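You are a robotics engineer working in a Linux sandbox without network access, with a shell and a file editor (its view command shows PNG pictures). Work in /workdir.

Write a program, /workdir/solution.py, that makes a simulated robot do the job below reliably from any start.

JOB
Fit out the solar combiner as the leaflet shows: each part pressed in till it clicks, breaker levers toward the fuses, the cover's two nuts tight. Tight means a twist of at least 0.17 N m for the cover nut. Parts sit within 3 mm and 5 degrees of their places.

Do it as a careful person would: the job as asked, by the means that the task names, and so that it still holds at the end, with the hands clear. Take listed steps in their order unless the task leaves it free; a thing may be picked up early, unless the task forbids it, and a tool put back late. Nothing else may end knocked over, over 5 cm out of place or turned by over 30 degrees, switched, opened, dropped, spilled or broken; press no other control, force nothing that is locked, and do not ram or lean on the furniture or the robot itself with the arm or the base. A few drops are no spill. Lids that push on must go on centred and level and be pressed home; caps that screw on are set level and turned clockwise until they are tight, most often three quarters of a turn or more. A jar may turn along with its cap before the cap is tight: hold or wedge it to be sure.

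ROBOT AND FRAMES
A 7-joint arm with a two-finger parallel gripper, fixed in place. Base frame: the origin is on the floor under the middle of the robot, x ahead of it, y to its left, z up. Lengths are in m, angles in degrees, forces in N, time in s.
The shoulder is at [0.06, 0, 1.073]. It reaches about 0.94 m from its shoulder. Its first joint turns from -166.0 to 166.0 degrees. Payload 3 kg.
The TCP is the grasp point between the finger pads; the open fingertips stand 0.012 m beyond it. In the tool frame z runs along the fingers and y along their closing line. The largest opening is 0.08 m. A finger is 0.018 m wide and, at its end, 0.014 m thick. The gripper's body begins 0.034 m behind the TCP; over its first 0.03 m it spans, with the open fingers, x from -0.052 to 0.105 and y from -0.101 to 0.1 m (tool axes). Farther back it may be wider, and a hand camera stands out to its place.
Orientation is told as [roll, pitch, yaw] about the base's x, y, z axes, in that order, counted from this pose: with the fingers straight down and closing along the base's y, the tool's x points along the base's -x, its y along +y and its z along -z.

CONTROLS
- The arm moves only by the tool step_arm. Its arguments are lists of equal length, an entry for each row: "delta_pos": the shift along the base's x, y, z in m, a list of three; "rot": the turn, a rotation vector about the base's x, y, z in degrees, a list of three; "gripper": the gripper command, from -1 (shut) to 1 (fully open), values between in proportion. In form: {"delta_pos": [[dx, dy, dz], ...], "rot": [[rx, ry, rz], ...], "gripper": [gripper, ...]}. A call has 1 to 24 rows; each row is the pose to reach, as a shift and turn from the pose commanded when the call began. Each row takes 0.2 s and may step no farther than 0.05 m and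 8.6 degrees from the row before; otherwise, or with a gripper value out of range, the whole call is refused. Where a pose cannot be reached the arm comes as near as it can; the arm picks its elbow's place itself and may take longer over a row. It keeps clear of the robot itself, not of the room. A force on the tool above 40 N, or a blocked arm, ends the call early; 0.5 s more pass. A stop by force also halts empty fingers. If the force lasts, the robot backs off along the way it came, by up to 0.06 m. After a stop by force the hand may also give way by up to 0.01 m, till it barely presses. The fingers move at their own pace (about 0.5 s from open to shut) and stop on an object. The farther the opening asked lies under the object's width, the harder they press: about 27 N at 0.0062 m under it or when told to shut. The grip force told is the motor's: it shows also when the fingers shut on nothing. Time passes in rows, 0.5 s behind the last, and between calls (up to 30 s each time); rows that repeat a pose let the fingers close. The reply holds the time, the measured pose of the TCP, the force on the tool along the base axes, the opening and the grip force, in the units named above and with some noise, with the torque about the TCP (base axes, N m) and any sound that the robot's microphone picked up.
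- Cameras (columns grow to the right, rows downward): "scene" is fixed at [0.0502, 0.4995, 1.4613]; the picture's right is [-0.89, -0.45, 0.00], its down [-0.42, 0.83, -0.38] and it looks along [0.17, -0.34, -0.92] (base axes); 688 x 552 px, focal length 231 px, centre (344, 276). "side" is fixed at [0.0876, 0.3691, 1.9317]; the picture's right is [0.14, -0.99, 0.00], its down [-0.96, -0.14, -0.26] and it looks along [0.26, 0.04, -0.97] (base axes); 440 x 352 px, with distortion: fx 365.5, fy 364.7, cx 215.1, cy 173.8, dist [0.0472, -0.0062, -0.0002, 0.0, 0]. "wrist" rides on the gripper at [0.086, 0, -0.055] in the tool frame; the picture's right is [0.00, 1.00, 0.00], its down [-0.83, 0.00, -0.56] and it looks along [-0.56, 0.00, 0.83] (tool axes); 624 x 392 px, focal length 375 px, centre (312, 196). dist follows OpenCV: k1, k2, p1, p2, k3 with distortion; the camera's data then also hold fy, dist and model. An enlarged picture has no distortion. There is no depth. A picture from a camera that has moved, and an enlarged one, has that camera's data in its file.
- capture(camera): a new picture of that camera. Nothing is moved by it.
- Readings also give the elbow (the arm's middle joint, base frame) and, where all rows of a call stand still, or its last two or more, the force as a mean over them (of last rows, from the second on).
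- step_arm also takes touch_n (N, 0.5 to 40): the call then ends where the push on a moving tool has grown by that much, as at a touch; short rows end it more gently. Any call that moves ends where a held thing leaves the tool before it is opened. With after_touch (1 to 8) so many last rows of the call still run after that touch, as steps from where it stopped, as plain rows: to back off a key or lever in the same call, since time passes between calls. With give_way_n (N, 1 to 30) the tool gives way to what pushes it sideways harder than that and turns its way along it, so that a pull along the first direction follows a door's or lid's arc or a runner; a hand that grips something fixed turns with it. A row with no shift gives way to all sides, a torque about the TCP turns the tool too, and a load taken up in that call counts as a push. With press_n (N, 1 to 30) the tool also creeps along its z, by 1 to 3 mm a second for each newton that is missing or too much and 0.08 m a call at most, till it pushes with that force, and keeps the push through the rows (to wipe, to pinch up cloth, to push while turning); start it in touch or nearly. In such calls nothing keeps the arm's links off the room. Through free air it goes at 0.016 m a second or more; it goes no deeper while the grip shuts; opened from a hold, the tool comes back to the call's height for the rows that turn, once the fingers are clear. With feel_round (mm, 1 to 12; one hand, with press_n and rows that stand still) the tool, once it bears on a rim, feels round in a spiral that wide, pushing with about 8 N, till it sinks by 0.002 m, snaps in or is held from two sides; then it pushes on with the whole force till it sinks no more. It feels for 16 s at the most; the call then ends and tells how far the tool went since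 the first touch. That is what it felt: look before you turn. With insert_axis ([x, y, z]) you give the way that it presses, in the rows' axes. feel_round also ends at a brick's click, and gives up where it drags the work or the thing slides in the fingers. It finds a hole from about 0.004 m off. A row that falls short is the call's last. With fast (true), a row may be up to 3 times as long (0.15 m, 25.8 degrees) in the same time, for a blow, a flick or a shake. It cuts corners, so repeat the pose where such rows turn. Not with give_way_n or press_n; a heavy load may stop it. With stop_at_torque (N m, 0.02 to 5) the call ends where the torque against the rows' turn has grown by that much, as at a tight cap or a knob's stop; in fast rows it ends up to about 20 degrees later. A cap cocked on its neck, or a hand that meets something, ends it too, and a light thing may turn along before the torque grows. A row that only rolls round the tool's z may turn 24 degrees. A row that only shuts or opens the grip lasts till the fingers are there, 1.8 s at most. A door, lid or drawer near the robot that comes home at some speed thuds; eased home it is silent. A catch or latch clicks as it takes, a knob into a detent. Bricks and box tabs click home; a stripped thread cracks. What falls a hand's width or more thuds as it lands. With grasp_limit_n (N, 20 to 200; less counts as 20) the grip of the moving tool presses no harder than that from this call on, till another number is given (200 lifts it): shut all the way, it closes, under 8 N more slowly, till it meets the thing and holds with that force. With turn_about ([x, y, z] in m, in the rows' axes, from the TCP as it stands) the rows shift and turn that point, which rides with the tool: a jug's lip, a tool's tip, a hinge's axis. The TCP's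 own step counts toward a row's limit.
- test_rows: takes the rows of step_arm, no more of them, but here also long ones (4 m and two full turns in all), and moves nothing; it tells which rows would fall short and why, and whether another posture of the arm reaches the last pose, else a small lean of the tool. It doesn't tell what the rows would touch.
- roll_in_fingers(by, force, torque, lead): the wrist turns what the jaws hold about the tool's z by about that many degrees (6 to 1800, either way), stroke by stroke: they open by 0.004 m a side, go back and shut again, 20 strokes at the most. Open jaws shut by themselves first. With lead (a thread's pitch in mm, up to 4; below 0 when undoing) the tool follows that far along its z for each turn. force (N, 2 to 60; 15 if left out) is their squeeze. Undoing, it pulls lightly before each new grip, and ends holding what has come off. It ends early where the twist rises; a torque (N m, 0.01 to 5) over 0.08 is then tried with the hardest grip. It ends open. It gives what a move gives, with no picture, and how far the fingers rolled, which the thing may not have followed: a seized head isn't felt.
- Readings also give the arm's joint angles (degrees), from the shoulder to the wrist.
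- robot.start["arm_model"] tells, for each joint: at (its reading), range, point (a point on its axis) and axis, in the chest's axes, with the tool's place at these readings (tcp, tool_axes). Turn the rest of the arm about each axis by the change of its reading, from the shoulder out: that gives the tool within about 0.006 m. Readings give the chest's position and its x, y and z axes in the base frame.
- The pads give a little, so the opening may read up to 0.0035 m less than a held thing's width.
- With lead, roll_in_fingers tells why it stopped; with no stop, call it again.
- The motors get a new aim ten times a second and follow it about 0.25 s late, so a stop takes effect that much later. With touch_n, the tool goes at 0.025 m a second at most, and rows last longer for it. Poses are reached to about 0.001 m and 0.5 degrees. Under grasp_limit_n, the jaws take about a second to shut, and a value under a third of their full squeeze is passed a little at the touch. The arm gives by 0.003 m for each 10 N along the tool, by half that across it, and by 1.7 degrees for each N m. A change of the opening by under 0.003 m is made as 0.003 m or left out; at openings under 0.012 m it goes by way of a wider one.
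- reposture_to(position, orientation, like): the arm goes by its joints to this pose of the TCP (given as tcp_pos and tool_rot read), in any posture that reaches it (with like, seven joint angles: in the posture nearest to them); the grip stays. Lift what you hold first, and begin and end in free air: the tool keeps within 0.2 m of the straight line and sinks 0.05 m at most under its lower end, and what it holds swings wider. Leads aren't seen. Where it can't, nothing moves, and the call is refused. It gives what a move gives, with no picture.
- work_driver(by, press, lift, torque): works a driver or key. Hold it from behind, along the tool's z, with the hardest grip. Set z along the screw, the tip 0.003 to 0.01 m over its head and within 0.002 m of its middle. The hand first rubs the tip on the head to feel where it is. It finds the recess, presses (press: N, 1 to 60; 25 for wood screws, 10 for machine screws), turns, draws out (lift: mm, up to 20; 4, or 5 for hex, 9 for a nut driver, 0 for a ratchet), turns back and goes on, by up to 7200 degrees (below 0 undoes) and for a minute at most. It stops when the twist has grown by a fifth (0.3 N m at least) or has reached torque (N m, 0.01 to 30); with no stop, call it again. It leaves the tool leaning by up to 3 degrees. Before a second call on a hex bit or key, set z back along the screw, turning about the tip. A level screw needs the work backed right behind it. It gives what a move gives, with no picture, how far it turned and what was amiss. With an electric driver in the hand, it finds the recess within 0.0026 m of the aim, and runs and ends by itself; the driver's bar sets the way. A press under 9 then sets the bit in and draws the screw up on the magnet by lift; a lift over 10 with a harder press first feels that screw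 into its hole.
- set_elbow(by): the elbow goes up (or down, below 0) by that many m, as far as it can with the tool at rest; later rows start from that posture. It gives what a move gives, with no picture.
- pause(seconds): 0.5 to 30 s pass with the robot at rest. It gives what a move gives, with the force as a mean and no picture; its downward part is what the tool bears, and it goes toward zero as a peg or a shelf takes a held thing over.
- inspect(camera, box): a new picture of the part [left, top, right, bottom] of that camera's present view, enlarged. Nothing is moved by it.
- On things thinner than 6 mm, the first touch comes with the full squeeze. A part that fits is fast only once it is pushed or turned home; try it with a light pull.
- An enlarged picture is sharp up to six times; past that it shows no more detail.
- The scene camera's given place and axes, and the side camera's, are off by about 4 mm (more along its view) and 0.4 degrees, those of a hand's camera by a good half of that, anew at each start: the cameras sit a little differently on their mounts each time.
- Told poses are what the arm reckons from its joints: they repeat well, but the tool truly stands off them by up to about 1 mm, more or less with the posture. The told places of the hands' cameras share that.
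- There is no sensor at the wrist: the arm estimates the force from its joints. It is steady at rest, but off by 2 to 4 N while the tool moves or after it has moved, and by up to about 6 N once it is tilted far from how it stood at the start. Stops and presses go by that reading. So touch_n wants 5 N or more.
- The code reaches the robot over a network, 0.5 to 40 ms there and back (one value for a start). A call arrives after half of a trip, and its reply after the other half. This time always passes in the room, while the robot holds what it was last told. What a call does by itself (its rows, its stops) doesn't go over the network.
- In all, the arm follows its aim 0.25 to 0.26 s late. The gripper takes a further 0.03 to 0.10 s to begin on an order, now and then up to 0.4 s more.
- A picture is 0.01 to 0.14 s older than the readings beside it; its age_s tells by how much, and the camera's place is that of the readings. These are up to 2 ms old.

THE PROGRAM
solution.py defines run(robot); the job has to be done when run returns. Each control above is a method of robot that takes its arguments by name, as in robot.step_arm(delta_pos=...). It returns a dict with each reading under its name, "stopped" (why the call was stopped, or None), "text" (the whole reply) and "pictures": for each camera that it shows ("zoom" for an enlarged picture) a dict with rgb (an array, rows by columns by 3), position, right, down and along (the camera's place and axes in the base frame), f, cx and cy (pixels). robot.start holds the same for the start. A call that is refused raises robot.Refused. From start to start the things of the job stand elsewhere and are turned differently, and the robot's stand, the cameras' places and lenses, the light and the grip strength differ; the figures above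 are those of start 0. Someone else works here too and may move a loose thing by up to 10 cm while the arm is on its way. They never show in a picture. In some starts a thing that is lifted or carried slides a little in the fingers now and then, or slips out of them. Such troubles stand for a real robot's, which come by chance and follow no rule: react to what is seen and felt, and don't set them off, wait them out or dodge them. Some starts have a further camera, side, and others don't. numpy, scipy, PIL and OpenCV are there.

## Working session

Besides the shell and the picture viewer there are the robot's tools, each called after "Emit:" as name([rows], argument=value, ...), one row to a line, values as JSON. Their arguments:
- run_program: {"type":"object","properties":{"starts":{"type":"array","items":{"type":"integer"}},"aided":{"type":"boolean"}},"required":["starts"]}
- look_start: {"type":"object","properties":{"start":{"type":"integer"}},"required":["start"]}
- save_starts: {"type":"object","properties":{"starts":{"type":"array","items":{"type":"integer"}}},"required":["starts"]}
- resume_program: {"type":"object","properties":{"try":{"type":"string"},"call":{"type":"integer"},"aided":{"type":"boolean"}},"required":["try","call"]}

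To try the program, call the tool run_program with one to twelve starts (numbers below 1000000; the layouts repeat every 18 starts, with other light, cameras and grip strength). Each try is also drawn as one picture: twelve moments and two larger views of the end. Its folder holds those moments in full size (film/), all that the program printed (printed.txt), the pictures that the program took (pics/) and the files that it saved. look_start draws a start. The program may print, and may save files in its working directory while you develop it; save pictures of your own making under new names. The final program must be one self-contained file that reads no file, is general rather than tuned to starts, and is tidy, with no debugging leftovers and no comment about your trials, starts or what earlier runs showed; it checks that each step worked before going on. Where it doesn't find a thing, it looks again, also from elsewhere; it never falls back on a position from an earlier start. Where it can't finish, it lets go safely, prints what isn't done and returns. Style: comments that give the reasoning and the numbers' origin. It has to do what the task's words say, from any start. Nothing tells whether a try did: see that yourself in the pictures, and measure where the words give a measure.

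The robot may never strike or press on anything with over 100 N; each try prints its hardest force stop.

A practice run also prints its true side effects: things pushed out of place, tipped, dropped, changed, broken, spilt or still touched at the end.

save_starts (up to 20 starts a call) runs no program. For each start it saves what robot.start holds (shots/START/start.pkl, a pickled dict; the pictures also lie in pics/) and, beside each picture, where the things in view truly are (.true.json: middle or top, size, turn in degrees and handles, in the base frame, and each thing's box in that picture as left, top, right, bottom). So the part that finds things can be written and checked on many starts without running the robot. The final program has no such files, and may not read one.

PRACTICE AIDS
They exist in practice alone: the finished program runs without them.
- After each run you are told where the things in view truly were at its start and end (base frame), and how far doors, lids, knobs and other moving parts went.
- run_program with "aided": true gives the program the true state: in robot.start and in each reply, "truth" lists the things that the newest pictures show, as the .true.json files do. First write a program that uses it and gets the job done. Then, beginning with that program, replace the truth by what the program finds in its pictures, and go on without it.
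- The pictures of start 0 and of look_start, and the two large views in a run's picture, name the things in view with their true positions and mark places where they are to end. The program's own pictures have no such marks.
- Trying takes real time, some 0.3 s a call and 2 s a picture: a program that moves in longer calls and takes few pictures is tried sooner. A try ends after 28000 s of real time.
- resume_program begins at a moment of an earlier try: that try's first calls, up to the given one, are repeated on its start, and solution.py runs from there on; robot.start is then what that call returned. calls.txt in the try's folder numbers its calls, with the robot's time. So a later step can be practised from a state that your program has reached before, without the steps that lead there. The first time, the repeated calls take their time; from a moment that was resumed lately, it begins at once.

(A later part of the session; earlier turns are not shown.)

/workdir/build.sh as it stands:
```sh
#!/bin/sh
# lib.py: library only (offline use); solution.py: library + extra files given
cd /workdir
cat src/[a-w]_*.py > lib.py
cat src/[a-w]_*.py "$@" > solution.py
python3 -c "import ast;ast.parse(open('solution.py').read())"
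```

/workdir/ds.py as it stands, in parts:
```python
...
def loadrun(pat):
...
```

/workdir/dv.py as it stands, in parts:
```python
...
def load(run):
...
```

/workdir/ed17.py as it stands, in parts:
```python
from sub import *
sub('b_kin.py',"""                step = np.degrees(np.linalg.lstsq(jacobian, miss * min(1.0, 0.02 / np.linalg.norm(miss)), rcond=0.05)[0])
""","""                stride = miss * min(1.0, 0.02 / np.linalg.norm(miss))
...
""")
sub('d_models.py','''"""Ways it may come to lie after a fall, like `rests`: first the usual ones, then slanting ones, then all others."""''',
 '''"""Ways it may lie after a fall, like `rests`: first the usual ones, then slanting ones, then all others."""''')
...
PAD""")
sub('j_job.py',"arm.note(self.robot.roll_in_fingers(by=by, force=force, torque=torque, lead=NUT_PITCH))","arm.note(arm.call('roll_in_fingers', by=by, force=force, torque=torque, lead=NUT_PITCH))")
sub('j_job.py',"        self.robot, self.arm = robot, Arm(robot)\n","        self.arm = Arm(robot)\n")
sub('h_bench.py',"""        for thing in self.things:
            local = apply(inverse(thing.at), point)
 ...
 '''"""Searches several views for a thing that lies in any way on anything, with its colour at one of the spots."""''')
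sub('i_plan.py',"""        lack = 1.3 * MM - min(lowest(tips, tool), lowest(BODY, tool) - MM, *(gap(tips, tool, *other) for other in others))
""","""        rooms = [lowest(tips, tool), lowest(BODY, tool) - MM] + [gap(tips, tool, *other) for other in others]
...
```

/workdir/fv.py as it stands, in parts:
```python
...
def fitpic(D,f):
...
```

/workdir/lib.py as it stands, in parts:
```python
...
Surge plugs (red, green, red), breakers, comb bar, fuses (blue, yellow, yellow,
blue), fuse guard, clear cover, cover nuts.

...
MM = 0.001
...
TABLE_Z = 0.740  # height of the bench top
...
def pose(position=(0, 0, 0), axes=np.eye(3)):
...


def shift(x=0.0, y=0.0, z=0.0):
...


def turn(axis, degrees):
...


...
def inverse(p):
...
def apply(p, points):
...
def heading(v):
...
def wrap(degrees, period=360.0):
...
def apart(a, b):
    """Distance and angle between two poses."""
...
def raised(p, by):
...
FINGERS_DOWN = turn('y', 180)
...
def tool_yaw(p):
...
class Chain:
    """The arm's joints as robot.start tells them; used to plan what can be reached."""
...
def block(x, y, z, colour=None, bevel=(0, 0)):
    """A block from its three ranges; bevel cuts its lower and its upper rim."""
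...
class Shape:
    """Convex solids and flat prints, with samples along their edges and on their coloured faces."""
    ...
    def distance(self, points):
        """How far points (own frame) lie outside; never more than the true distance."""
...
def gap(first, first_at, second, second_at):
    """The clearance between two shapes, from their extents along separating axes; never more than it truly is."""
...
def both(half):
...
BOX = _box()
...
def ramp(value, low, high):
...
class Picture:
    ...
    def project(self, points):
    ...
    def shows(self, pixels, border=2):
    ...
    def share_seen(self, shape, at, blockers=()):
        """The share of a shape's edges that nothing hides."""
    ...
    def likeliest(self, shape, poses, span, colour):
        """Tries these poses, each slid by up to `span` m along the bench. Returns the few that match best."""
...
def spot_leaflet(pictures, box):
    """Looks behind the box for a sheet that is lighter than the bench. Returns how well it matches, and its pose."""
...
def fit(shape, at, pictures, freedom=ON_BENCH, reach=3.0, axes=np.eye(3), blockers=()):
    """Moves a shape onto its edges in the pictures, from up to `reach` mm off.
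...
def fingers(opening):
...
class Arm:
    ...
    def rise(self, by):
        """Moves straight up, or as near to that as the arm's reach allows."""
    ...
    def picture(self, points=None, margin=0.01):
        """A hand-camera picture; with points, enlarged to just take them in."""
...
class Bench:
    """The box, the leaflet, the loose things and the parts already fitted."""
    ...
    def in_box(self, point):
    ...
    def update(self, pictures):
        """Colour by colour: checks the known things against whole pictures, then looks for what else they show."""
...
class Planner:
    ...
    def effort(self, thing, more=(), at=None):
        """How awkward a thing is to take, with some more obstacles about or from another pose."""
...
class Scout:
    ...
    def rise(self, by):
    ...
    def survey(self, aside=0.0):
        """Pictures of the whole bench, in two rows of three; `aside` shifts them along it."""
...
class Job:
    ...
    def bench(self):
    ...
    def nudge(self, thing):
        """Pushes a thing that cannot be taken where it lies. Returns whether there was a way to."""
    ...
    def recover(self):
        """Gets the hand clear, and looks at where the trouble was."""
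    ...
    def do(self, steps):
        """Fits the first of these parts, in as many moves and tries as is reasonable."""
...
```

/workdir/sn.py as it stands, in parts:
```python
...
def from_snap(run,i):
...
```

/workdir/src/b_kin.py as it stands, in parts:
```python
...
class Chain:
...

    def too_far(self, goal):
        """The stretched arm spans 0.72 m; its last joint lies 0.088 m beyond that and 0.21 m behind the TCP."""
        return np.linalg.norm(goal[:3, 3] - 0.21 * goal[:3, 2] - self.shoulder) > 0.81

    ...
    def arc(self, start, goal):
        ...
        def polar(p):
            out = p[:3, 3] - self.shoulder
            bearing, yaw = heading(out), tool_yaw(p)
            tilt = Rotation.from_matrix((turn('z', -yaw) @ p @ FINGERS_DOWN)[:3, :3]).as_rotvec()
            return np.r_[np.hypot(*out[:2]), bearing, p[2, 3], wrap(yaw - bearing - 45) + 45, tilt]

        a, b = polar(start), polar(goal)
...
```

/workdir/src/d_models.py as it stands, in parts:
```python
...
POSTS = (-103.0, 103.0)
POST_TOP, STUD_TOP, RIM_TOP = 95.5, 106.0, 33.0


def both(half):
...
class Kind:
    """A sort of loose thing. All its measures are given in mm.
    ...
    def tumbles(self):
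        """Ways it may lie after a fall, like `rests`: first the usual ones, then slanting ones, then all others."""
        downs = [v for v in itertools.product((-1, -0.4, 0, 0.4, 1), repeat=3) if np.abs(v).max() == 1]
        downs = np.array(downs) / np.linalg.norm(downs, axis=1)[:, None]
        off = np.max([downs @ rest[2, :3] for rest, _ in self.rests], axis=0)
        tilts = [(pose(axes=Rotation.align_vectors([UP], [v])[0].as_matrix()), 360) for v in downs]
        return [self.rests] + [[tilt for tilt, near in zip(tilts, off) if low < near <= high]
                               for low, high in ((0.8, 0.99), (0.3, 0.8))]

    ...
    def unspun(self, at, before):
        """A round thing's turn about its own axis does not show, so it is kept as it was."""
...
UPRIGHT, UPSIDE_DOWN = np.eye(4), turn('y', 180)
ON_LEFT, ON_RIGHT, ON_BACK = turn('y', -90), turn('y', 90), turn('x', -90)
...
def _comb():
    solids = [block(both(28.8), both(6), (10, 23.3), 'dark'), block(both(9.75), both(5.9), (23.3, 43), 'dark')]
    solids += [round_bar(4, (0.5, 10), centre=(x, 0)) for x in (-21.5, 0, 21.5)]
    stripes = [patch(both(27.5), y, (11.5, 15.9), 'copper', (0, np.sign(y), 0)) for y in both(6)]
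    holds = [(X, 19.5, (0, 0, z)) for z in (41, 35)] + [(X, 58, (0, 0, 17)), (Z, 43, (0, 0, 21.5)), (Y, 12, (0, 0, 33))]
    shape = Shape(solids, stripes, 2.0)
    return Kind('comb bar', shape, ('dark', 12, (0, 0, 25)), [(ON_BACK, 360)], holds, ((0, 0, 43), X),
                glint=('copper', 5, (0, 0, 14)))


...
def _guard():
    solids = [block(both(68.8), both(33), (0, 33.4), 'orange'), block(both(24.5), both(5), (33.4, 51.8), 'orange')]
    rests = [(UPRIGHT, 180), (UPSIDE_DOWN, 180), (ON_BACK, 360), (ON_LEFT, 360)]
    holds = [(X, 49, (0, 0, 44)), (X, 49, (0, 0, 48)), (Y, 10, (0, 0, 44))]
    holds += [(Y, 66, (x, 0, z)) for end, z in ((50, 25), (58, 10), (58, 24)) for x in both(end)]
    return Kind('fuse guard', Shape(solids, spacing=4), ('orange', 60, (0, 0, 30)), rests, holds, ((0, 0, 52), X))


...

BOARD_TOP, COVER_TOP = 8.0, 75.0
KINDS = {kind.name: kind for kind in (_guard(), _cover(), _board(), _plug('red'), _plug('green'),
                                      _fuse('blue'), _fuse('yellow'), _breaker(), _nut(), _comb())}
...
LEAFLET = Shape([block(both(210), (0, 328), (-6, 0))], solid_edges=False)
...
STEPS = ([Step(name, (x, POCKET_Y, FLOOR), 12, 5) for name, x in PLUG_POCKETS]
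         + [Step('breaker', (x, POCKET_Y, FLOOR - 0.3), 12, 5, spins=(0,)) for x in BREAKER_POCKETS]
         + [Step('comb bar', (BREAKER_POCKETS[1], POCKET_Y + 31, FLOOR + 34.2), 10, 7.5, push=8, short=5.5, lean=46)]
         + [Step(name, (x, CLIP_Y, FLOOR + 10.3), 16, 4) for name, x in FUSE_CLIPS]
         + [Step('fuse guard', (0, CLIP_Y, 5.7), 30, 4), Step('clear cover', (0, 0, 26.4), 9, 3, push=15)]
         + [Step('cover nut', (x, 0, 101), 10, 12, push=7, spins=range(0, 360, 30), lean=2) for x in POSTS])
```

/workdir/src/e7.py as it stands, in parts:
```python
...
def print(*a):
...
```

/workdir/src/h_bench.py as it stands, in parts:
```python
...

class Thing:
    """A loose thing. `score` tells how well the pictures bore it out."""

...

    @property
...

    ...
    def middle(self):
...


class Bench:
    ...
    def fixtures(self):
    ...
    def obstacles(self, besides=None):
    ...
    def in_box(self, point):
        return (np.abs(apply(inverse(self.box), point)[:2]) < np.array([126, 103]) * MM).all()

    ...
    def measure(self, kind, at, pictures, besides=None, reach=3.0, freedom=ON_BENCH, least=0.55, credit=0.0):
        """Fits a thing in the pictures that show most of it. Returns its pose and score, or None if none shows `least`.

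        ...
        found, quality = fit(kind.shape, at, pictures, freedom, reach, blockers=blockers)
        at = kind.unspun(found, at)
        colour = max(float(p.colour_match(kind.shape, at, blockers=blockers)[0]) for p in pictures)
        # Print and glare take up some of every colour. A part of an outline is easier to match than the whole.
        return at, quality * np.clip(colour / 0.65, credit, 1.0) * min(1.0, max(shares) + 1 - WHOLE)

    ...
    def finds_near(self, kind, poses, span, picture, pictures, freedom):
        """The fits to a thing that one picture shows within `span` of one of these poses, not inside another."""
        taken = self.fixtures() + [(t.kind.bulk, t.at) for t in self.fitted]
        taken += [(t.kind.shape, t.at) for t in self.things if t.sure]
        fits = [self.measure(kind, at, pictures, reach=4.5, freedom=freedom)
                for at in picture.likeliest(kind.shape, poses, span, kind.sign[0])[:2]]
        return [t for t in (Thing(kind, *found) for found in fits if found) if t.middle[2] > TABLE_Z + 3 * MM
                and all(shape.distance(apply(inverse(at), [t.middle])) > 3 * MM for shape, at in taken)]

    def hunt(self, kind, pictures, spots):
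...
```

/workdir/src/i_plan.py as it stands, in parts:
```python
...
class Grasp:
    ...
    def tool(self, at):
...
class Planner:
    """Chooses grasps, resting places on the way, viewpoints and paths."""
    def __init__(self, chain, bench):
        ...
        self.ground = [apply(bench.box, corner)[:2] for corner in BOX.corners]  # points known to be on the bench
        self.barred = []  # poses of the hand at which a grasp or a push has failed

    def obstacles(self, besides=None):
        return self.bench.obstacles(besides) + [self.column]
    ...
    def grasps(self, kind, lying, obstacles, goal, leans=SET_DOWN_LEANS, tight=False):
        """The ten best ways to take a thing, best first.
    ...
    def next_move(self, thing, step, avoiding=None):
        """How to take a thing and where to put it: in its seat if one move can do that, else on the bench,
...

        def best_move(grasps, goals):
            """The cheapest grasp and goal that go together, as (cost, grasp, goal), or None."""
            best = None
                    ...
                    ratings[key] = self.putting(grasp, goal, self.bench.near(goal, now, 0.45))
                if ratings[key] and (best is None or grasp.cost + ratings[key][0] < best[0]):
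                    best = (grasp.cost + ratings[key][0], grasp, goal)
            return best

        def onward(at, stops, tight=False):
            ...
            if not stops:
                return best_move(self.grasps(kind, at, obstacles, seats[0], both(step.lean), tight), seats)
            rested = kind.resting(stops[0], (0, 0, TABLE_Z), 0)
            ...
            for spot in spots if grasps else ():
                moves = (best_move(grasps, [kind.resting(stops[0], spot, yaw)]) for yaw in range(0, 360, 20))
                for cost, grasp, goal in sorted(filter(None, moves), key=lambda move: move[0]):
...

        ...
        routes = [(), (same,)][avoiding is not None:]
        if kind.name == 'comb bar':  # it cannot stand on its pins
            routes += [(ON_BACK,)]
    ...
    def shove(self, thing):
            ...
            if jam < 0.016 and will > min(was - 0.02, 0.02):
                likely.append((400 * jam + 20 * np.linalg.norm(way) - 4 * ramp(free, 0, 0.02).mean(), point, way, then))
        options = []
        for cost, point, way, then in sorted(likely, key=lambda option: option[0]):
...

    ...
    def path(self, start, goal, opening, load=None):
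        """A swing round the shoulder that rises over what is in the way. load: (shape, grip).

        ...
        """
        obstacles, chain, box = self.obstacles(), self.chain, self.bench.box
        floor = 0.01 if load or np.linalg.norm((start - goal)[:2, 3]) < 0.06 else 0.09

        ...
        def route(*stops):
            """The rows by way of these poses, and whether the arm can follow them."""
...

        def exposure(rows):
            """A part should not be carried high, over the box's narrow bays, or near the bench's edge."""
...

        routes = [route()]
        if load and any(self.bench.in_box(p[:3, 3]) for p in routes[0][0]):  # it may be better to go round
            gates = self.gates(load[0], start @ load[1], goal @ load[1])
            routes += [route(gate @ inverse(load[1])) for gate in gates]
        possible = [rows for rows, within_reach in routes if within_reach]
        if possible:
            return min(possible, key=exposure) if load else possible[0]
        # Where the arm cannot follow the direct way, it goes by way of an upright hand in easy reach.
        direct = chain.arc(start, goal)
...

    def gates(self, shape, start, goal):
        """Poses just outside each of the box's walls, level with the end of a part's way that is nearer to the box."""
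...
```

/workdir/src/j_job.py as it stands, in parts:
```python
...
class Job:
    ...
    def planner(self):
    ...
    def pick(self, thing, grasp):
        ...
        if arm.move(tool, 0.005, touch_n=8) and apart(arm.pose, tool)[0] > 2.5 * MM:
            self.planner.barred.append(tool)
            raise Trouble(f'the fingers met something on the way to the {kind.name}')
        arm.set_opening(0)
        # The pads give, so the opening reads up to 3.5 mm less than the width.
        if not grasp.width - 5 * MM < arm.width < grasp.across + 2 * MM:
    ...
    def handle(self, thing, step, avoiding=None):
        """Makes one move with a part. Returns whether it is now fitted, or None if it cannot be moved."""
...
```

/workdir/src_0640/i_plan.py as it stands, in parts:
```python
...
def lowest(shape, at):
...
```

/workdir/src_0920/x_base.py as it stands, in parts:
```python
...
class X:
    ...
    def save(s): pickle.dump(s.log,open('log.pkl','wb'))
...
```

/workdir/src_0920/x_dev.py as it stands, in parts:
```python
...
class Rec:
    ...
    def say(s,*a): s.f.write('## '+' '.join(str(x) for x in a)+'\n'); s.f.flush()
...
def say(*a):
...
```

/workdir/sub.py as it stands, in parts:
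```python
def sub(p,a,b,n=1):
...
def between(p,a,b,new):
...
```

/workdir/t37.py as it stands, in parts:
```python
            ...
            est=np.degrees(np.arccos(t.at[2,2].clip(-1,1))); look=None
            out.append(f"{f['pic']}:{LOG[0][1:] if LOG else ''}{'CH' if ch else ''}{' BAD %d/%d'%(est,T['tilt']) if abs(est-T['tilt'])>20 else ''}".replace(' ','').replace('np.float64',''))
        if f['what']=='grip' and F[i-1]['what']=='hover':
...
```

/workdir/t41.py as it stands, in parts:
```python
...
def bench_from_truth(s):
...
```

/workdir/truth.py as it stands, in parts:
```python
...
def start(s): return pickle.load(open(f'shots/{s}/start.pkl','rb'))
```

```bash
cd /workdir && cat > t44.py <<'EOF'
from fv import *
import glob
H=Shape([block(both(24.5), both(5), (33.4, 51.8))],spacing=2)
up=[];dn=[]
for d in sorted(glob.glob('runs/033_start*')+glob.glob('runs/031_start*')+glob.glob('runs/028_start*')):
    D=loadrun(d[5:]); n=0
    for f in D['fits']:
        if f['kind']=='fuse guard' and f['what'] in('look','hover'):
            n+=1
            if n>8: break
            P=fitpic(D,f); at=f['after']; T=[t for t in D['pics'][f['pic']]['truth'] if t['name']=='fuse guard']
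            if not T: continue
            s=P.eye-at[:3,3]; c=s@at[:3,2]/np.linalg.norm(s)
            if c<0: at=at@shift(z=.0334)@turn('y',180)
            h=fit(H,at,[P],(1,1,1,1,1,1),2.0)[1]
            (dn if T[0]['tilt']>60 else up).append((round(h,2),f['what'][0],round(c,1),d[5:].replace('_start',':'),f['pic'],T[0]['tilt']))
print(len(up),sorted(up)[:10],np.percentile([u[0] for u in up],(10,50,90)))
print(sorted(dn))
EOF
python3 t44.py | sed 's/np.float64//g'
```

```text
103 [(0.44, 'l', (-0.8), '033:90', 190, 4), (0.44, 'l', (0.8), '028:66', 396, 0), (0.44, 'l', (0.8), '033:91', 149, 0), (0.45, 'l', (0.7), '028:69', 225, 0), (0.46, 'l', (0.9), '028:64', 137, 0), (0.47, 'l', (0.9), '031:82', 102, 0), (0.49, 'l', (0.9), '031:74', 105, 0), (0.5, 'l', (0.7), '033:87', 210, 0), (0.5, 'l', (0.9), '028:71', 183, 0), (0.5, 'l', (0.9), '033:84', 158, 0)] [0.512 0.65  0.81 ]
[(0.15, 'h', (0.7), '033:92', 175, 90), (0.15, 'l', (0.9), '028:69', 244, 180), (0.16, 'l', (0.7), '028:69', 243, 180), (0.17, 'l', (1.0), '028:69', 240, 180), (0.18, 'h', (0.9), '028:69', 241, 180), (0.82, 'l', (0.3), '033:84', 167, 90), (0.83, 'h', (0.9), '033:84', 168, 90)]
```

```bash
cd /workdir && cat > ed18.py <<'EOF'
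from sub import *
sub('d_models.py',"""    solids = [block(both(68.8), both(33), (0, 33.4), 'orange'), block(both(24.5), both(5), (33.4, 51.8), 'orange')]
""","""    solids = [block(both(68.8), both(33), (0, GUARD_TOP), 'orange'), GUARD_GRIP]
""")
sub('d_models.py',"""BOARD_TOP, COVER_TOP = 8.0, 75.0
""","""BOARD_TOP, GUARD_TOP, COVER_TOP = 8.0, 33.4, 75.0
GUARD_GRIP = block(both(24.5), both(5), (GUARD_TOP, 51.8), 'orange')
GUARD_HANDLE = Shape([GUARD_GRIP], spacing=2)
""")
sub('d_models.py',"""    return Kind('comb bar', shape, ('dark', 12, (0, 0, 25)), [(ON_BACK, 360)], holds, ((0, 0, 43), X),
""","""    return Kind('comb bar', shape, ('dark', 12, (0, 0, 25)), [(ON_BACK, 360), (UPRIGHT, 180)], holds, ((0, 0, 43), X),
""")
sub('d_models.py',"((0.8, 0.99), (0.3, 0.8))]","((0.8, 0.99), (-0.1, 0.8))]")
sub('i_plan.py',"# it cannot stand on its pins","# it stands too unsteadily on its pins")
sub('h_bench.py','''class Thing:
    """A loose''','''def belies_guard(picture, at, blockers):
    """Whether a picture shows the guard the other way up. Its outline would be the same, but not its handle."""
    sight = picture.eye - at[:3, 3]
    facing = sight @ at[:3, 2] / np.linalg.norm(sight)
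    shown = at if facing > 0 else at @ shift(z=GUARD_TOP * MM) @ turn('y', 180)
    if abs(facing) < 0.5 or picture.share_seen(GUARD_HANDLE, shown, blockers) < 0.7:
        return False
    return (fit(GUARD_HANDLE, shown, [picture], (1,) * 6, 2.0, blockers=blockers)[1] > 0.3) != (facing > 0)


class Thing:
    """A loose''')
sub('h_bench.py',"""        at = kind.unspun(found, at)
        colour""","""        at = kind.unspun(found, at)
        if kind.name == 'fuse guard' and all(belies_guard(p, at, blockers) for p in pictures):
            return at, 0.0
        colour""")
sub('h_bench.py','''        """The fits to a thing that one picture shows within `span` of one of these poses, not inside another."""
        taken = self.fixtures() + [(t.kind.bulk, t.at) for t in self.fitted]
        taken += [(t.kind.shape, t.at) for t in self.things if t.sure]
        fits = [self.measure(kind, at, pictures, reach=4.5, freedom=freedom)
                for at in picture.likeliest(kind.shape, poses, span, kind.sign[0])[:2]]
        return [t for t in (Thing(kind, *found) for found in fits if found) if t.middle[2] > TABLE_Z + 3 * MM
                and all(shape.distance(apply(inverse(at), [t.middle])) > 3 * MM for shape, at in taken)]
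''','''        """The fits to a thing that one picture shows within `span` of one of these poses, where it can lie."""
        fits = [self.measure(kind, at, pictures, reach=4.5, freedom=freedom)
                for at in picture.likeliest(kind.shape, poses, span, kind.sign[0])[:2]]
        return [thing for thing in (Thing(kind, *found) for found in fits if found) if self.can_lie(thing)]

    def can_lie(self, thing):
        """A thing is not inside another, and it rests on something; the leaflet is too steep for that."""
        taken = self.fixtures() + [(t.kind.bulk, t.at) for t in self.fitted]
        taken += [(t.kind.shape, t.at) for t in self.things if t.sure]
        inside = min(shape.distance(apply(inverse(at), [thing.middle]))[0] for shape, at in taken)
        under = [gap(thing.kind.bulk, thing.at, *other) for other in self.obstacles() if other[0] is not LEAFLET]
        return min(inside, thing.middle[2] - TABLE_Z) > 3 * MM and min(lowest(thing.kind.bulk, thing.at), *under) < 0.01
''')
sub('i_plan.py',"""        self.barred = []  # poses of the hand at which a grasp or a push has failed
""","""        self.barred = []  # poses of the hand at which a grasp or a push has failed
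        self.pushed = []  # where a thing lay and which way it was pushed; if it is still there, that did not help
""")
sub('i_plan.py',"""                likely.append((400 * jam + 20 * np.linalg.norm(way) - 4 * ramp(free, 0, 0.02).mean(), point, way, then))
""","""                cost = 400 * jam + 20 * np.linalg.norm(way) - 4 * ramp(free, 0, 0.02).mean()
                cost += 4 * sum(np.linalg.norm(middle - place) < 0.015 and abs(wrap(heading(way) - angle)) < 40
                                for place, angle in self.pushed)
                likely.append((cost, point, way, then))
""")
sub('j_job.py',"""        self.planner.barred.append(tool)
        arm.opening = 0.0
""","""        self.planner.barred.append(tool)
        self.planner.pushed.append((thing.middle, heading(way)))
        arm.opening = 0.0
""")
EOF
python3 ed18.py && ./build.sh && cat > t45.py <<'EOF'
# belies_guard on survey pictures and logged looks
from fv import *
import glob
n=b=0
for d in sorted(glob.glob('runs/033_start*')+glob.glob('runs/031_start*')+glob.glob('runs/025_start*')):
    D=loadrun(d[5:]); f=[f for f in D['fits'] if f['kind']=='fuse guard' and f['what']=='look']
    if not f: continue
    at=f[0]['after']
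    for i in range(3,9):
        P=fitpic(D,dict(pic=i)); K=KINDS['fuse guard']
        if not P.shows(P.project(apply(at,K.shape.middle))) or P.share_seen(K.shape,at)<.55: continue
        a,q=fit(K.shape,at,[P])
        if q<.5: continue
        n+=1; h=fit(GUARD_HANDLE,a,[P],(1,)*6,2.0)[1]
        if h<.36: print(d,i,round(h,2),round(q,2),belies_guard(P,a,[]))
print(n)
for r,ps in(('033_start90',(169,173)),('033_start92',(171,178,181,184))):
    D=loadrun(r)
    for f in D['fits']:
        if f['pic'] in ps and f['what']=='look': print(r,f['pic'],belies_guard(fitpic(D,f),f['after'],[]))
EOF
python3 t45.py; cat t39.py; sed -n 1,12p t35.py
```

```text
96
033_start90 169 True
033_start90 173 True
033_start92 171 True
033_start92 178 True
033_start92 181 True
033_start92 184 True
# t39.py RUN:PIC:KIND:NFITTED : blobs + hunt + leads on three logged pictures
from fv import *
lib.say=lambda *a:None; lib.keep=lambda *a:None
ims=[]
for a in sys.argv[1:]:
    r,i,k,n=a.split(':'); i=int(i); D=loadrun(r if '_' in r else '028_start'+r); K=[v for v in KINDS.values() if k in v.name.replace(' ','')][0]
    B=Bench(D['box']); B.leaflet=D.get('leaflet'); B.fitted=[Thing(s.kind,B.box@s.seats[0],1) for s in STEPS[:int(n)]]
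    P=[fitpic(D,dict(pic=j)) for j in range(i,i+3)]; t0=time.time()
    B.leaflet=spot_leaflet([fitpic(D,dict(pic=j)) for j in range(3,9)],B.box)[1]
    B.update(P); place=P[0].point_at(P[0].centre,TABLE_Z+.03)
    T=[t['centre'] for j in range(i,i+3) for t in D['pics'][j]['truth'] if NM.get(t['name'],t['name'])==K.name]
    loc=lambda p:(apply(inverse(B.box),p)/MM).round().astype(int).tolist()
    print(a,'true',{str(loc(t)) for t in T},'leads',[loc(p) for p in B.leads(K,P)],'things',[(round(float(t.score),2),loc(t.middle)) for t in B.things if t.kind is K])
    th=B.hunt(K,P,B.blobs(K,P,place))
    if th: print('  hunt',round(th.score,2),loc(apply(th.at,K.bulk.middle)),'tilt',round(np.degrees(np.arccos(th.at[2,2]))),f'{time.time()-t0:.0f}s'); ims+=[overlay(p,K.shape,[th.at],(330,250)) for p in P[:2] if p.shows(p.project(th.middle))]
if ims: sheet(ims,4)
from sn import *
for a in sys.argv[1:]:
    run,i=a.split(':'); B,PL,th,st=from_snap(run,int(i)); t0=time.time()
    mv=PL.next_move(th,st); t1=time.time()
    if mv: print(a,loc(B,th),'MOVE',round(lean_of(mv[0].tool(th.at))),round(mv[0].width/MM),round(t1-t0)); continue
    r=PL.shove(th)
    if not r: print(a,loc(B,th),'NONE',round(t1-t0),round(time.time()-t1)); continue
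    f,top,way,then=r; inv=inverse(B.box)
    print(a,loc(B,th),'->',loc(B,then)[2],round(apart(th.at,then.at)[1]),'eff',round(PL.effort(th,at=then.at),1),'top' if top else 'side',(apply(inv,f[:3,3])/MM).round().tolist(),round(wrap(tool_yaw(f)-heading(B.box[:,0]))),round(lean_of(f)),round(t1-t0),round(time.time()-t1),flush=True)
```

```bash
cd /workdir && python3 t39.py 033_start88:99:comb:6; cat > t46.py <<'EOF'
# map of graspable fuse poses in a bay: t46.py side
from sn import *
B,PL,th,st=from_snap('033_start89',0); B.things=[t for t in B.things if t is th or not B.in_box(t.middle)]
side=int(sys.argv[1]); K=th.kind; t0=time.time()
for yaw in (0,15,30,45,60,90,120,135,150,165):
    row=''
    for y in (-82,-72,-62,-52,-42,-32,-20):
        for x in (107,100,93,88,83,74):
            at=B.box@shift(side*x*MM,y*MM,13*MM)@turn('z',yaw)
            if gap(K.bulk,raised(at,MM),BOX,B.box)<-1*MM: row+=' '; continue
            th.at=at; row+='#' if PL.effort(th)<99 else '.'
        row+='|'
    print(f'{yaw:4d} {row}',flush=True)
print(round(time.time()-t0))
EOF
(OMP_NUM_THREADS=1 timeout 550 python3 t46.py -1 > o1.txt & OMP_NUM_THREADS=1 timeout 550 python3 t46.py 1 > o2.txt; wait); paste o1.txt o2.txt
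```

```text
033_start88:99:comb:6 true {'[-155, 77, 21]'} leads [[-146, 78, 30], [-127, 186, 30], [-206, 131, 30], [-132, -112, 30], [-121, 177, 30], [-154, 74, 30], [-155, 75, 30], [-138, 179, 30], [-216, 123, 30]] things [(0.48, [-156, 76, 21])]
  hunt 0.29 [-20, -25, 44] tilt 112 28s
   0       |      |......|......|......|   ...|      |	   0       |      |......|......|......|   ...|      |
  15       |      | .... | .... | .... |  ... |      |	  15       |      | .... | .... | .... |  ....|      |
  30       |      |  ... |  ... |  ... |  ... |      |	  30       |      |  ... |  ... |  ... |  ... |      |
  45       |      |  ..  |  ..  |  ..  |  ..  |      |	  45       |      |  ..  |  ..  |  ..  |  ... |      |
  60       |      |      |      |      |      |      |	  60       |      |      |      |      |      |      |
  90       |      |      |      |      |      |      |	  90       |      |      |      |      |      |      |
 120       |      |      |      |      |      |      |	 120       |      |      |      |      |      |      |
 135       |      |  ..  |  ..  |  ..  |  ... |      |	 135       |      |  ..  |  ..  |  ..  |  ..  |      |
 150       |      |  ... |  ... |  ... |  ... |      |	 150       |      |  ... |  ... |  ... |  ... |      |
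 165       |      | .... | .... | .... |  ....|      |	 165       |      | .... | .... | .... |  ... |      |
85	84
```

```bash
cd /workdir && awk '/^## =====/{f=($3==8)} f' runs/033_start89/trace.txt | head -40 | grep -v "capture\|inspect" | cut -c1-175 | sed -n '9,24p'; cat t41.py | tail -22
```

```text
[462] t854.2  (15, [0.1, -0.0, -74.7]) {'touch_n': 8} z0.7635 F[-0.7, -0.4, 2.7] M[-0.17, 0.15, 0.05] w0.0361 g0.0  || p[0.2232, 0.5275, 0.7635] r[0.1, -0.1, -163.2] j[44, 37,
[463] t855.1  (1, [0.0, 0.0, 0.0])  z0.7638 F[-0.4, 0.7, 2.2] M[-0.05, 0.16, 0.1] w0.0125 g38.0  || p[0.2228, 0.5266, 0.7638] r[-0.1, 0.2, -163.5] j[44, 37, 26, 123, -35, 27, 
[464] t856.2  (3, [-0.1, -0.1, 25.0])  z0.7887 F[-0.9, -0.5, 0.2] M[-0.04, 0.12, 0.19] w0.0125 g37.6  || p[0.2226, 0.5272, 0.7887] r[-0.1, 0.1, -163.5] j[42, 34, 28, 124, -33,
## grip 0.87 0.87  [0.1, 0.6, 0.3][-1.4, -0.0, 0.2] true-est [0.8, 0.6, 0.5] z 0.78 tilt 6
[466] t859.1  (9, [94.4, -218.3, 28.1])  z0.8175 F[-0.9, -0.2, -0.2] M[-0.1, 0.18, 0.12] w0.0255 g0.0  || p[0.3171, 0.3088, 0.8175] r[0.0, -1.2, -139.0] j[6, 13, 39, 154, -25,
## DROP yellow fuse [-39.0, -118.0, 68.0] pic 138
## TROUBLE the part slipped out of the fingers
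## LOST at [-39.0, -118.0, 68.0]
[467] t859.9  (1, [0.0, 0.0, 0.0])  z0.8175 F[-1.2, -0.3, 0.4] M[0.07, 0.0, 0.18] w0.0317 g0.0  || p[0.3171, 0.3089, 0.8175] r[0.1, -1.2, -138.5] j[5, 13, 40, 154, -25, 19, -1
[468] t861.4  (5, [0.0, 0.0, 70.0])  z0.8873 F[-0.6, -0.5, -0.1] M[0.04, 0.16, 0.03] w0.0317 g0.0  || p[0.3171, 0.309, 0.8873] r[0.0, -1.1, -138.5] j[0, -6, 52, 155, 10, 30, -
[469] t866.1  (20, [0.9, 1.2, 74.2])  z0.9614 F[-0.3, 0.3, 1.1] M[0.17, 0.18, -0.05] w0.0801 g0.0  || p[0.3178, 0.3108, 0.9614] r[0.1, 17.7, 91.1] j[-22, -29, 75, 142, 19, 61,
[470] t868.0  (7, [0.5, -0.2, 18.6])  z0.9806 F[-1.7, 0.2, 0.1] M[0.1, 0.1, 0.17] w0.0801 g0.1  || p[0.3186, 0.3099, 0.9806] r[0.1, 24.4, 50.2] j[-37, -31, 82, 133, 26, 80, -2
[471] t869.8 set_elbow  {'by': 0.15} z0.9798 F[-1.1, -0.7, 1.4] M[0.23, 0.06, -0.07] w0.0801 g0.0 ['out of reach, approached as far as the arm can: row 1'] || p[0.3186, 0.3102
[473] t871.6  (6, [-55.1, -65.5, -16.8])  z0.9633 F[-1.4, 0.5, 1.1] M[0.13, 0.06, 0.25] w0.0801 g0.1  || p[0.2632, 0.2438, 0.9633] r[-0.1, -0.1, 50.5] j[17, -39, 38, 166, 30, 
[474] t872.8 set_elbow  {'by': 0.15} z0.9635 F[-0.9, 0.2, 1.0] M[0.17, 0.19, 0.08] w0.0801 g0.1 ['out of reach, approached as far as the arm can: row 1'] || p[0.263, 0.2443, 0
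[476] t875.4  (10, [-28.1, 78.1, -0.5])  z0.9624 F[-0.7, -2.7, -0.2] M[0.3, 0.17, 0.15] w0.0801 g0.1  || p[0.2347, 0.3225, 0.9624] r[-0.1, 0.1, -10.0] j[20, -29, 45, 158, 28, 
FLIP=0
for s in map(int,sys.argv[1:]):
    B=bench_from_truth(s); PL=Planner(Chain(start(s)),B); out=[]; tp=0; gates=PL.gates
    for st in STEPS:
        c=[t for t in B.things if t.kind is st.kind]
        if not c: continue
        th=min(c,key=lambda t:apart(t.at,B.box@st.seats[0])[0])
        for k in range(4):
            mv=PL.next_move(th,st)
            if not mv: break
            g,goal,last=mv
            if last:
                B.things.remove(th); res=[]
                for gg in (lambda *a:[],gates):
                    PL.gates=gg; t0=time.time()
                    rows=PL.path(g.tool(raised(th.at,.025)),g.tool(raised(goal,st.entry+.025-st.short)),g.width,(st.kind.bulk,g.grip)); tp=max(tp,time.time()-t0)
                    L=[p@g.grip for p in rows]; res.append(f"{max(lowest(st.kind.bulk,a) for a in L)*1000:.0f}/{sum(B.in_box(apply(a,st.kind.bulk.middle)) for a in L)}/{len(L)}")
                out.append(st.kind.name.split()[-1][:2]+' '+(res[0] if res[0]==res[1] else '>'.join(res))); break
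            th.at=goal
        if th in B.things: B.things.remove(th)
        th.at=B.box@st.seats[0]; B.fitted.append(th)
    print(s,f'{tp:.1f}s',' | '.join(out),flush=True)
```

```bash
cd /workdir && cat > ed19.py <<'EOF'
from sub import *
between('i_plan.py','''        def exposure(rows):''','''        possible = [rows''','''        routes = [route()]
        if load and any(self.bench.in_box(p[:3, 3]) for p in routes[0][0]):  # it may be better to go round
            for stops in self.detours(load[0], start @ load[1], goal @ load[1]):
                routes.append(route(*(stop @ inverse(load[1]) for stop in stops)))
''')
sub('i_plan.py',"            return min(possible, key=exposure) if load else possible[0]\n",
 "            return min(possible, key=lambda rows: self.exposure(rows, *load)) if load else possible[0]\n")
sub('i_plan.py',"        obstacles, chain, box = self.obstacles(), self.chain, self.bench.box\n","        obstacles, chain = self.obstacles(), self.chain\n")
between('i_plan.py','    def gates(self',None,'''    def exposure(self, rows, shape, grip):
        """A part should not be carried high, near the bench's edge, or over the box; least of all over its side bays,
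        which are too narrow for the open fingers."""
        loads = [p @ grip for p in rows]
        total = 0.0
        for at, inland in zip(loads, self.inland([apply(at, shape.middle) for at in loads])):
            spread = np.abs(apply(inverse(self.bench.box) @ at, shape.corners)[:, :2])
            over = ramp((spread - BOX_HALF).max(1).min(), 0.02, 0) * (1 + ramp(spread[:, 0].max(), 0.06, 0.08))
            total += (1 + 3 * over + 4 * ramp(inland, 0.02, -0.04)) * (0.04 + lowest(shape, at))
        return total

    def detours(self, shape, start, goal):
        """Ways round the box for a part, each as the poses to pass. It crosses one of the walls abreast of the end
        of its way that lies inside; it comes to there directly, or round that wall's corner."""
        box = self.bench.box
        inner, outer = sorted((start, goal), key=lambda at: np.linalg.norm((at - box)[:2, 3]))
        corners, yonder = apply(inverse(box) @ inner, shape.corners), np.sign(apply(inverse(box), outer[:3, 3]))

        def beyond(k, side):
            return box[:3, k] * side * (BOX_HALF[k] + 0.025 - (side * corners[:, k]).min())

        for k, side in itertools.product((0, 1), both(1)):
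            gate = pose(beyond(k, side)) @ inner
            corner = pose(beyond(1 - k, yonder[1 - k])) @ gate
            yield [gate]
            yield [gate, corner] if inner is start else [corner, gate]
''')
sub('d_models.py',"POST_TOP, STUD_TOP, RIM_TOP = 95.5, 106.0, 33.0\n","POST_TOP, STUD_TOP, RIM_TOP = 95.5, 106.0, 33.0\nBOX_HALF = np.array([124, 101]) * MM\n")
sub('h_bench.py',"< np.array([126, 103]) * MM).all()","< BOX_HALF + 2 * MM).all()")
EOF
python3 ed19.py && ./build.sh && head -13 t41.py > t47.py && cat >> t47.py <<'EOF'
tiles=[]
for s in map(int,sys.argv[1:]):
    B=bench_from_truth(s); PL=Planner(Chain(start(s)),B); tp=0; im=np.full((380,760,3),255,np.uint8); inv=inverse(B.box)
    px=lambda p:tuple(int(v) for v in (380+apply(inv,p)[0]*760,190-apply(inv,p)[1]*760))
    cv2.rectangle(im,px(apply(B.box,(-.124,-.101,0))),px(apply(B.box,(.124,.101,0))),(0,0,0),1); out=[]
    col={'plug':(0,0,255),'breaker':(120,120,120),'bar':(0,0,0),'fuse':(255,0,0),'guard':(0,140,255),'cover':(0,200,200),'nut':(0,160,0)}
    for st in STEPS:
        c=[t for t in B.things if t.kind is st.kind]
        if not c: continue
        th=min(c,key=lambda t:apart(t.at,B.box@st.seats[0])[0])
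        for k in range(4):
            mv=PL.next_move(th,st)
            if not mv: break
            g,goal,last=mv
            if last:
                B.things.remove(th); t0=time.time()
                rows=PL.path(g.tool(raised(th.at,.025)),g.tool(raised(goal,st.entry+.025-st.short)),g.width,(st.kind.bulk,g.grip)); tp=max(tp,time.time()-t0)
                L=[px(apply(p@g.grip,st.kind.bulk.middle)) for p in rows]; cc=col[st.kind.name.split()[-1]]
                cv2.polylines(im,[np.array(L)],False,cc,1); [cv2.circle(im,p,2,cc,-1) for p in L]; out.append(len(L)); break
            th.at=goal
        if th in B.things: B.things.remove(th)
        th.at=B.box@st.seats[0]; B.fitted.append(th)
    print(s,f'{tp:.1f}s',out,flush=True); tiles.append(im)
cv2.imwrite('v/p.png',np.vstack([np.hstack(tiles[i:i+2]) for i in range(0,len(tiles),2)]))
EOF
python3 t47.py 17 3 1 16
```

```text
Traceback (most recent call last):
  File "/workdir/t47.py", line 16, in <module>
    B=bench_from_truth(s); PL=Planner(Chain(start(s)),B); tp=0; im=np.full((380,760,3),255,np.uint8); inv=inverse(B.box)
                              ~~~~~~~^^^^^^^^^^^^^^^^^^^
  File "/workdir/lib.py", line 1408, in __init__
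    self.ground = [apply(bench.box, corner)[:2] for corner in BOX.corners]  # points known to be on the bench
                         ^^^^^^^^^
AttributeError: 'NoneType' object has no attribute 'box'
```

View /workdir/v/p.png

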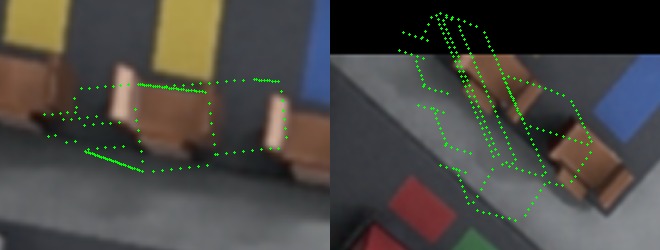

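```bash
cd /workdir && n=$(grep -n "^FLIP=0" t41.py | cut -d: -f1); head -$n t41.py > t48.py; tail -n +14 t47.py >> t48.py; mv t48.py t47.py; python3 t47.py 17 3 1 16
```

```text
17 1.8s [18, 30, 18, 16, 14, 14, 23, 14, 14, 17, 19, 40, 40, 23]
3 1.6s [18, 29, 23, 14, 13, 15, 32, 13, 13, 16, 18, 36, 37, 19]
1 1.7s [16, 12, 31, 17, 15, 14, 19, 14, 36, 17, 19, 23, 40, 25, 31]
16 1.6s [30, 16, 27, 16, 15, 15, 26, 13, 13, 36, 18, 23, 38, 8, 14]
```

View /workdir/v/p.png

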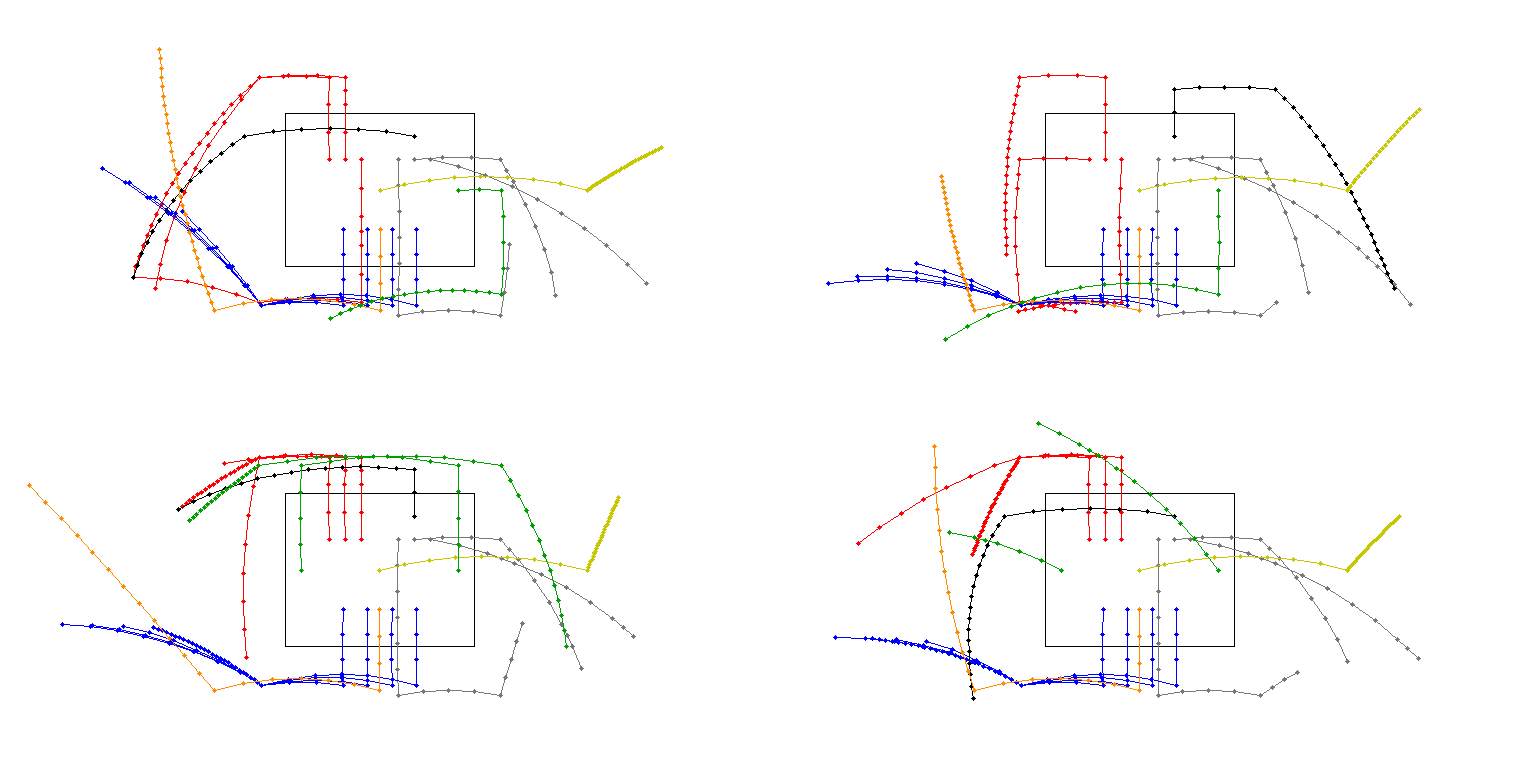

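```bash
cd /workdir && cat > ed20.py <<'EOF'
from sub import *
sub('b_kin.py','''    def too_far(self, goal):''','''    def winding(self, tool):
        """The hand's yaw, counted so that its changes are turns which keep the last joint in range."""
        bearing = self.bearing(tool)
        return bearing + wrap(tool_yaw(tool) - bearing - 45) + 45

    def too_far(self, goal):''')
sub('b_kin.py',"""            bearing, yaw = heading(out), tool_yaw(p)
            tilt = Rotation.from_matrix((turn('z', -yaw) @ p @ FINGERS_DOWN)[:3, :3]).as_rotvec()
            return np.r_[np.hypot(*out[:2]), bearing, p[2, 3], wrap(yaw - bearing - 45) + 45, tilt]
""","""            bearing, yaw = heading(out), self.winding(p)
            tilt = Rotation.from_matrix((turn('z', -yaw) @ p @ FINGERS_DOWN)[:3, :3]).as_rotvec()
            return np.r_[np.hypot(*out[:2]), bearing, p[2, 3], yaw - bearing, tilt]
""")
sub('i_plan.py','''        def best_move(grasps, goals):
            """The cheapest grasp and goal that go together, as (cost, grasp, goal), or None."""''','''        def best_move(at, grasps, goals):
            """The cheapest grasp and goal that go together, as (cost, grasp, goal), or None."""''')
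sub('i_plan.py',"""                if ratings[key] and (best is None or grasp.cost + ratings[key][0] < best[0]):
                    best = (grasp.cost + ratings[key][0], grasp, goal)
""","""                swing = abs(self.chain.winding(grasp.tool(goal)) - self.chain.winding(grasp.tool(at)))
                cost = grasp.cost + ratings[key][0] + swing / 240 if ratings[key] else np.inf
                if cost < (best[0] if best else np.inf):
                    best = (cost, grasp, goal)
""")
sub('i_plan.py',"return best_move(self.grasps(","return best_move(at, self.grasps(")
sub('i_plan.py',"moves = (best_move(grasps, [","moves = (best_move(at, grasps, [")
EOF
python3 ed20.py && ./build.sh && python3 t47.py 17 3 1 16
cat > src/e10.py <<'EOF'
def run(robot):
    global REC
    RUN,k=CASES[min(CASES,key=lambda t:abs(t-robot.start["t"]))]
    st=pickle.load(open(f'/workdir/shots/{int(RUN.split("start")[1])%18}/start.pkl','rb')); lg=pickle.load(open(f'/workdir/runs/{RUN}/log.pkl','rb'))
    robot.start['arm_model']=st['arm_model']
    REC=robot=Rec(robot); job=REC.job=Job(robot); B=job.scout.bench=Bench(lg['box']); job.scout.planner=Planner(job.arm.chain,B); job.arm.mount=lg['mount']
    B.fitted=[Thing(s.kind,B.box@s.seats[0],1) for s in STEPS[:k]]; say('=====',k,'x',0); n=[0]; nudge=job.nudge
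    def limited(t):
        n[0]+=1
        if n[0]>8: raise KeyError('enough')
        return nudge(t)
    job.nudge=limited
    try:
        lost=Thing(STEPS[k].kind,job.arm.pose,0); job.arm.opening=job.arm.width; job.arm.rise(.08)
        wide=job.scout.survey(); B.leaflet=spot_leaflet(wide,B.box)[1]; B.update(wide)
        job.lost=lost; job.recover(); job.do(STEPS[k:]); print('ok')
    except Exception as e: print(traceback.format_exc()[-300:])
    robot.save(box=B.box,mount=job.arm.mount)
EOF
for c in "90 fuse.guard" "92 fuse.guard" "88 comb.bar"; do set -- $c; grep -B1 "DROP $2" runs/033_start$1/trace.txt | cut -c1-60; done
```

```text
17 1.1s [18, 17, 18, 16, 14, 14, 23, 14, 14, 17, 19, 21, 16, 15]
3 1.1s [18, 29, 16, 14, 13, 15, 32, 13, 13, 16, 18, 16, 16, 18]
1 1.0s [16, 12, 15, 17, 15, 14, 22, 14, 14, 17, 19, 23, 16, 21, 21]
16 1.0s [14, 16, 22, 16, 15, 15, 26, 13, 13, 16, 18, 23, 16, 8, 13]
[592] t1088.3  (11, [119.7, -209.2, 40.9])  z0.8819 F[1.3, -
## DROP fuse guard [-2.0, -53.0, 95.0] pic 166
[577] t1066.3  (8, [79.7, -162.6, 105.9])  z0.922 F[0.0, 0.8
## DROP fuse guard [-152.0, -25.0, 131.0] pic 168
[331] t640.6  (11, [0.2, -183.7, 42.9])  z0.8745 F[-0.1, -2.
## DROP comb bar [-94.0, 79.0, 91.0] pic 99
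```

```bash
cd /workdir && echo "CASES={1088.3:('033_start90',11),1066.3:('033_start92',11),640.6:('033_start88',6)}" >> src/e10.py && ./build.sh src/x_dev.py src/e10.py
```

```text
(no output)
```

Emit:
resume_program(try="033_start90", call=592, aided=true)

```text
start 90: the program ran to its end; ended at 1159 s after 46 calls; force stops 1, the hardest at 40 N; side effects: none; picture: runs/034_start90/film.png
truly, at the start (base frame, m): clear cover middle [0.718, 0.274, 0.787], turned -38.0 degrees; blue string fuse middle [0.072, 0.58, 0.755], turned -35.0 degrees; yellow string fuse middle [0.105, 0.557, 0.755], turned -35.0 degrees; yellow string fuse middle [0.171, 0.511, 0.755], turned -35.0 degrees; blue string fuse middle [0.138, 0.534, 0.755], turned -35.0 degrees; fuse guard middle [0.32, 0.74, 0.766], turned -67.0 degrees; red surge plug middle [0.183, 0.636, 0.749], turned 110.0 degrees; circuit breaker middle [0.51, 0.239, 0.777], turned -34.0 degrees; green surge plug middle [0.474, 0.635, 0.749], turned 36.0 degrees; circuit breaker middle [0.561, 0.146, 0.777], turned -44.0 degrees; red surge plug middle [0.037, 0.753, 0.749], turned 72.0 degrees; circuit breaker middle [0.649, 0.09, 0.777], turned -37.0 degrees; comb bar middle [0.539, 0.555, 0.746], turned 95.0 degrees; cover nut middle [0.238, 0.675, 0.752], turned -97.0 degrees; cover nut middle [0.601, 0.498, 0.752], turned -116.0 degrees; fuse board middle [0.143, 0.53, 0.749], turned -35.0 degrees
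truly, at the end (base frame, m): clear cover middle [0.718, 0.274, 0.787], turned -38.0 degrees; blue string fuse middle [0.425, 0.365, 0.767], turned -45.0 degrees; yellow string fuse middle [0.403, 0.387, 0.767], turned -45.0 degrees; yellow string fuse middle [0.38, 0.41, 0.767], turned 135.0 degrees; blue string fuse middle [0.358, 0.433, 0.767], turned -45.0 degrees; fuse guard middle [0.391, 0.398, 0.772], turned -45.0 degrees; red surge plug middle [0.409, 0.51, 0.783], turned -45.0 degrees; circuit breaker middle [0.473, 0.446, 0.793], turned -45.0 degrees; green surge plug middle [0.424, 0.495, 0.783], turned 135.0 degrees; circuit breaker middle [0.488, 0.431, 0.793], turned -45.0 degrees; red surge plug middle [0.439, 0.48, 0.783], turned -45.0 degrees; circuit breaker middle [0.503, 0.416, 0.793], turned -45.0 degrees; comb bar middle [0.51, 0.453, 0.813], turned 135.0 degrees; cover nut middle [0.238, 0.675, 0.752], turned -97.0 degrees; cover nut middle [0.667, 0.437, 0.751], turned -1.0 degrees; fuse board middle [0.141, 0.532, 0.749], turned -35.0 degrees
ok
```

Emit:
resume_program(try="033_start92", call=577, aided=true)

```text
start 92: the program ran to its end; ended at 1238 s after 80 calls; force stops 0; side effects: none; picture: runs/035_start92/film.png
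truly, at the start (base frame, m): clear cover middle [0.776, 0.247, 0.787], turned 54.0 degrees; blue string fuse middle [0.067, 0.618, 0.755], turned -43.0 degrees; yellow string fuse middle [0.097, 0.591, 0.755], turned -43.0 degrees; yellow string fuse middle [0.155, 0.536, 0.755], turned -43.0 degrees; blue string fuse middle [0.126, 0.564, 0.755], turned -43.0 degrees; fuse guard middle [0.224, 0.688, 0.766], turned 9.0 degrees; red surge plug middle [0.332, 0.605, 0.749], turned -54.0 degrees; circuit breaker middle [0.497, 0.25, 0.777], turned -77.0 degrees; green surge plug middle [0.417, 0.661, 0.749], turned -25.0 degrees; circuit breaker middle [0.509, 0.172, 0.777], turned -42.0 degrees; red surge plug middle [0.549, 0.521, 0.749], turned -168.0 degrees; circuit breaker middle [0.576, 0.1, 0.777], turned -57.0 degrees; comb bar middle [0.206, 0.415, 0.746], turned -147.0 degrees; cover nut middle [0.334, 0.27, 0.752], turned -36.0 degrees; cover nut middle [0.137, 0.453, 0.752], turned -150.0 degrees; fuse board middle [0.13, 0.559, 0.749], turned -43.0 degrees
truly, at the end (base frame, m): clear cover middle [0.776, 0.247, 0.787], turned 54.0 degrees; blue string fuse middle [0.425, 0.364, 0.767], turned -45.0 degrees; yellow string fuse middle [0.402, 0.387, 0.767], turned -45.0 degrees; yellow string fuse middle [0.38, 0.41, 0.767], turned 135.0 degrees; blue string fuse middle [0.358, 0.433, 0.767], turned -46.0 degrees; fuse guard middle [0.391, 0.398, 0.772], turned -45.0 degrees; red surge plug middle [0.409, 0.51, 0.783], turned 135.0 degrees; circuit breaker middle [0.473, 0.446, 0.793], turned -45.0 degrees; green surge plug middle [0.424, 0.495, 0.783], turned 135.0 degrees; circuit breaker middle [0.488, 0.431, 0.793], turned -45.0 degrees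; red surge plug middle [0.439, 0.48, 0.783], turned -45.0 degrees; circuit breaker middle [0.503, 0.416, 0.793], turned -45.0 degrees; comb bar middle [0.51, 0.453, 0.813], turned 135.0 degrees; cover nut middle [0.334, 0.27, 0.752], turned -36.0 degrees; cover nut middle [0.137, 0.453, 0.752], turned -150.0 degrees; fuse board middle [0.13, 0.559, 0.749], turned -43.0 degrees
ok
```

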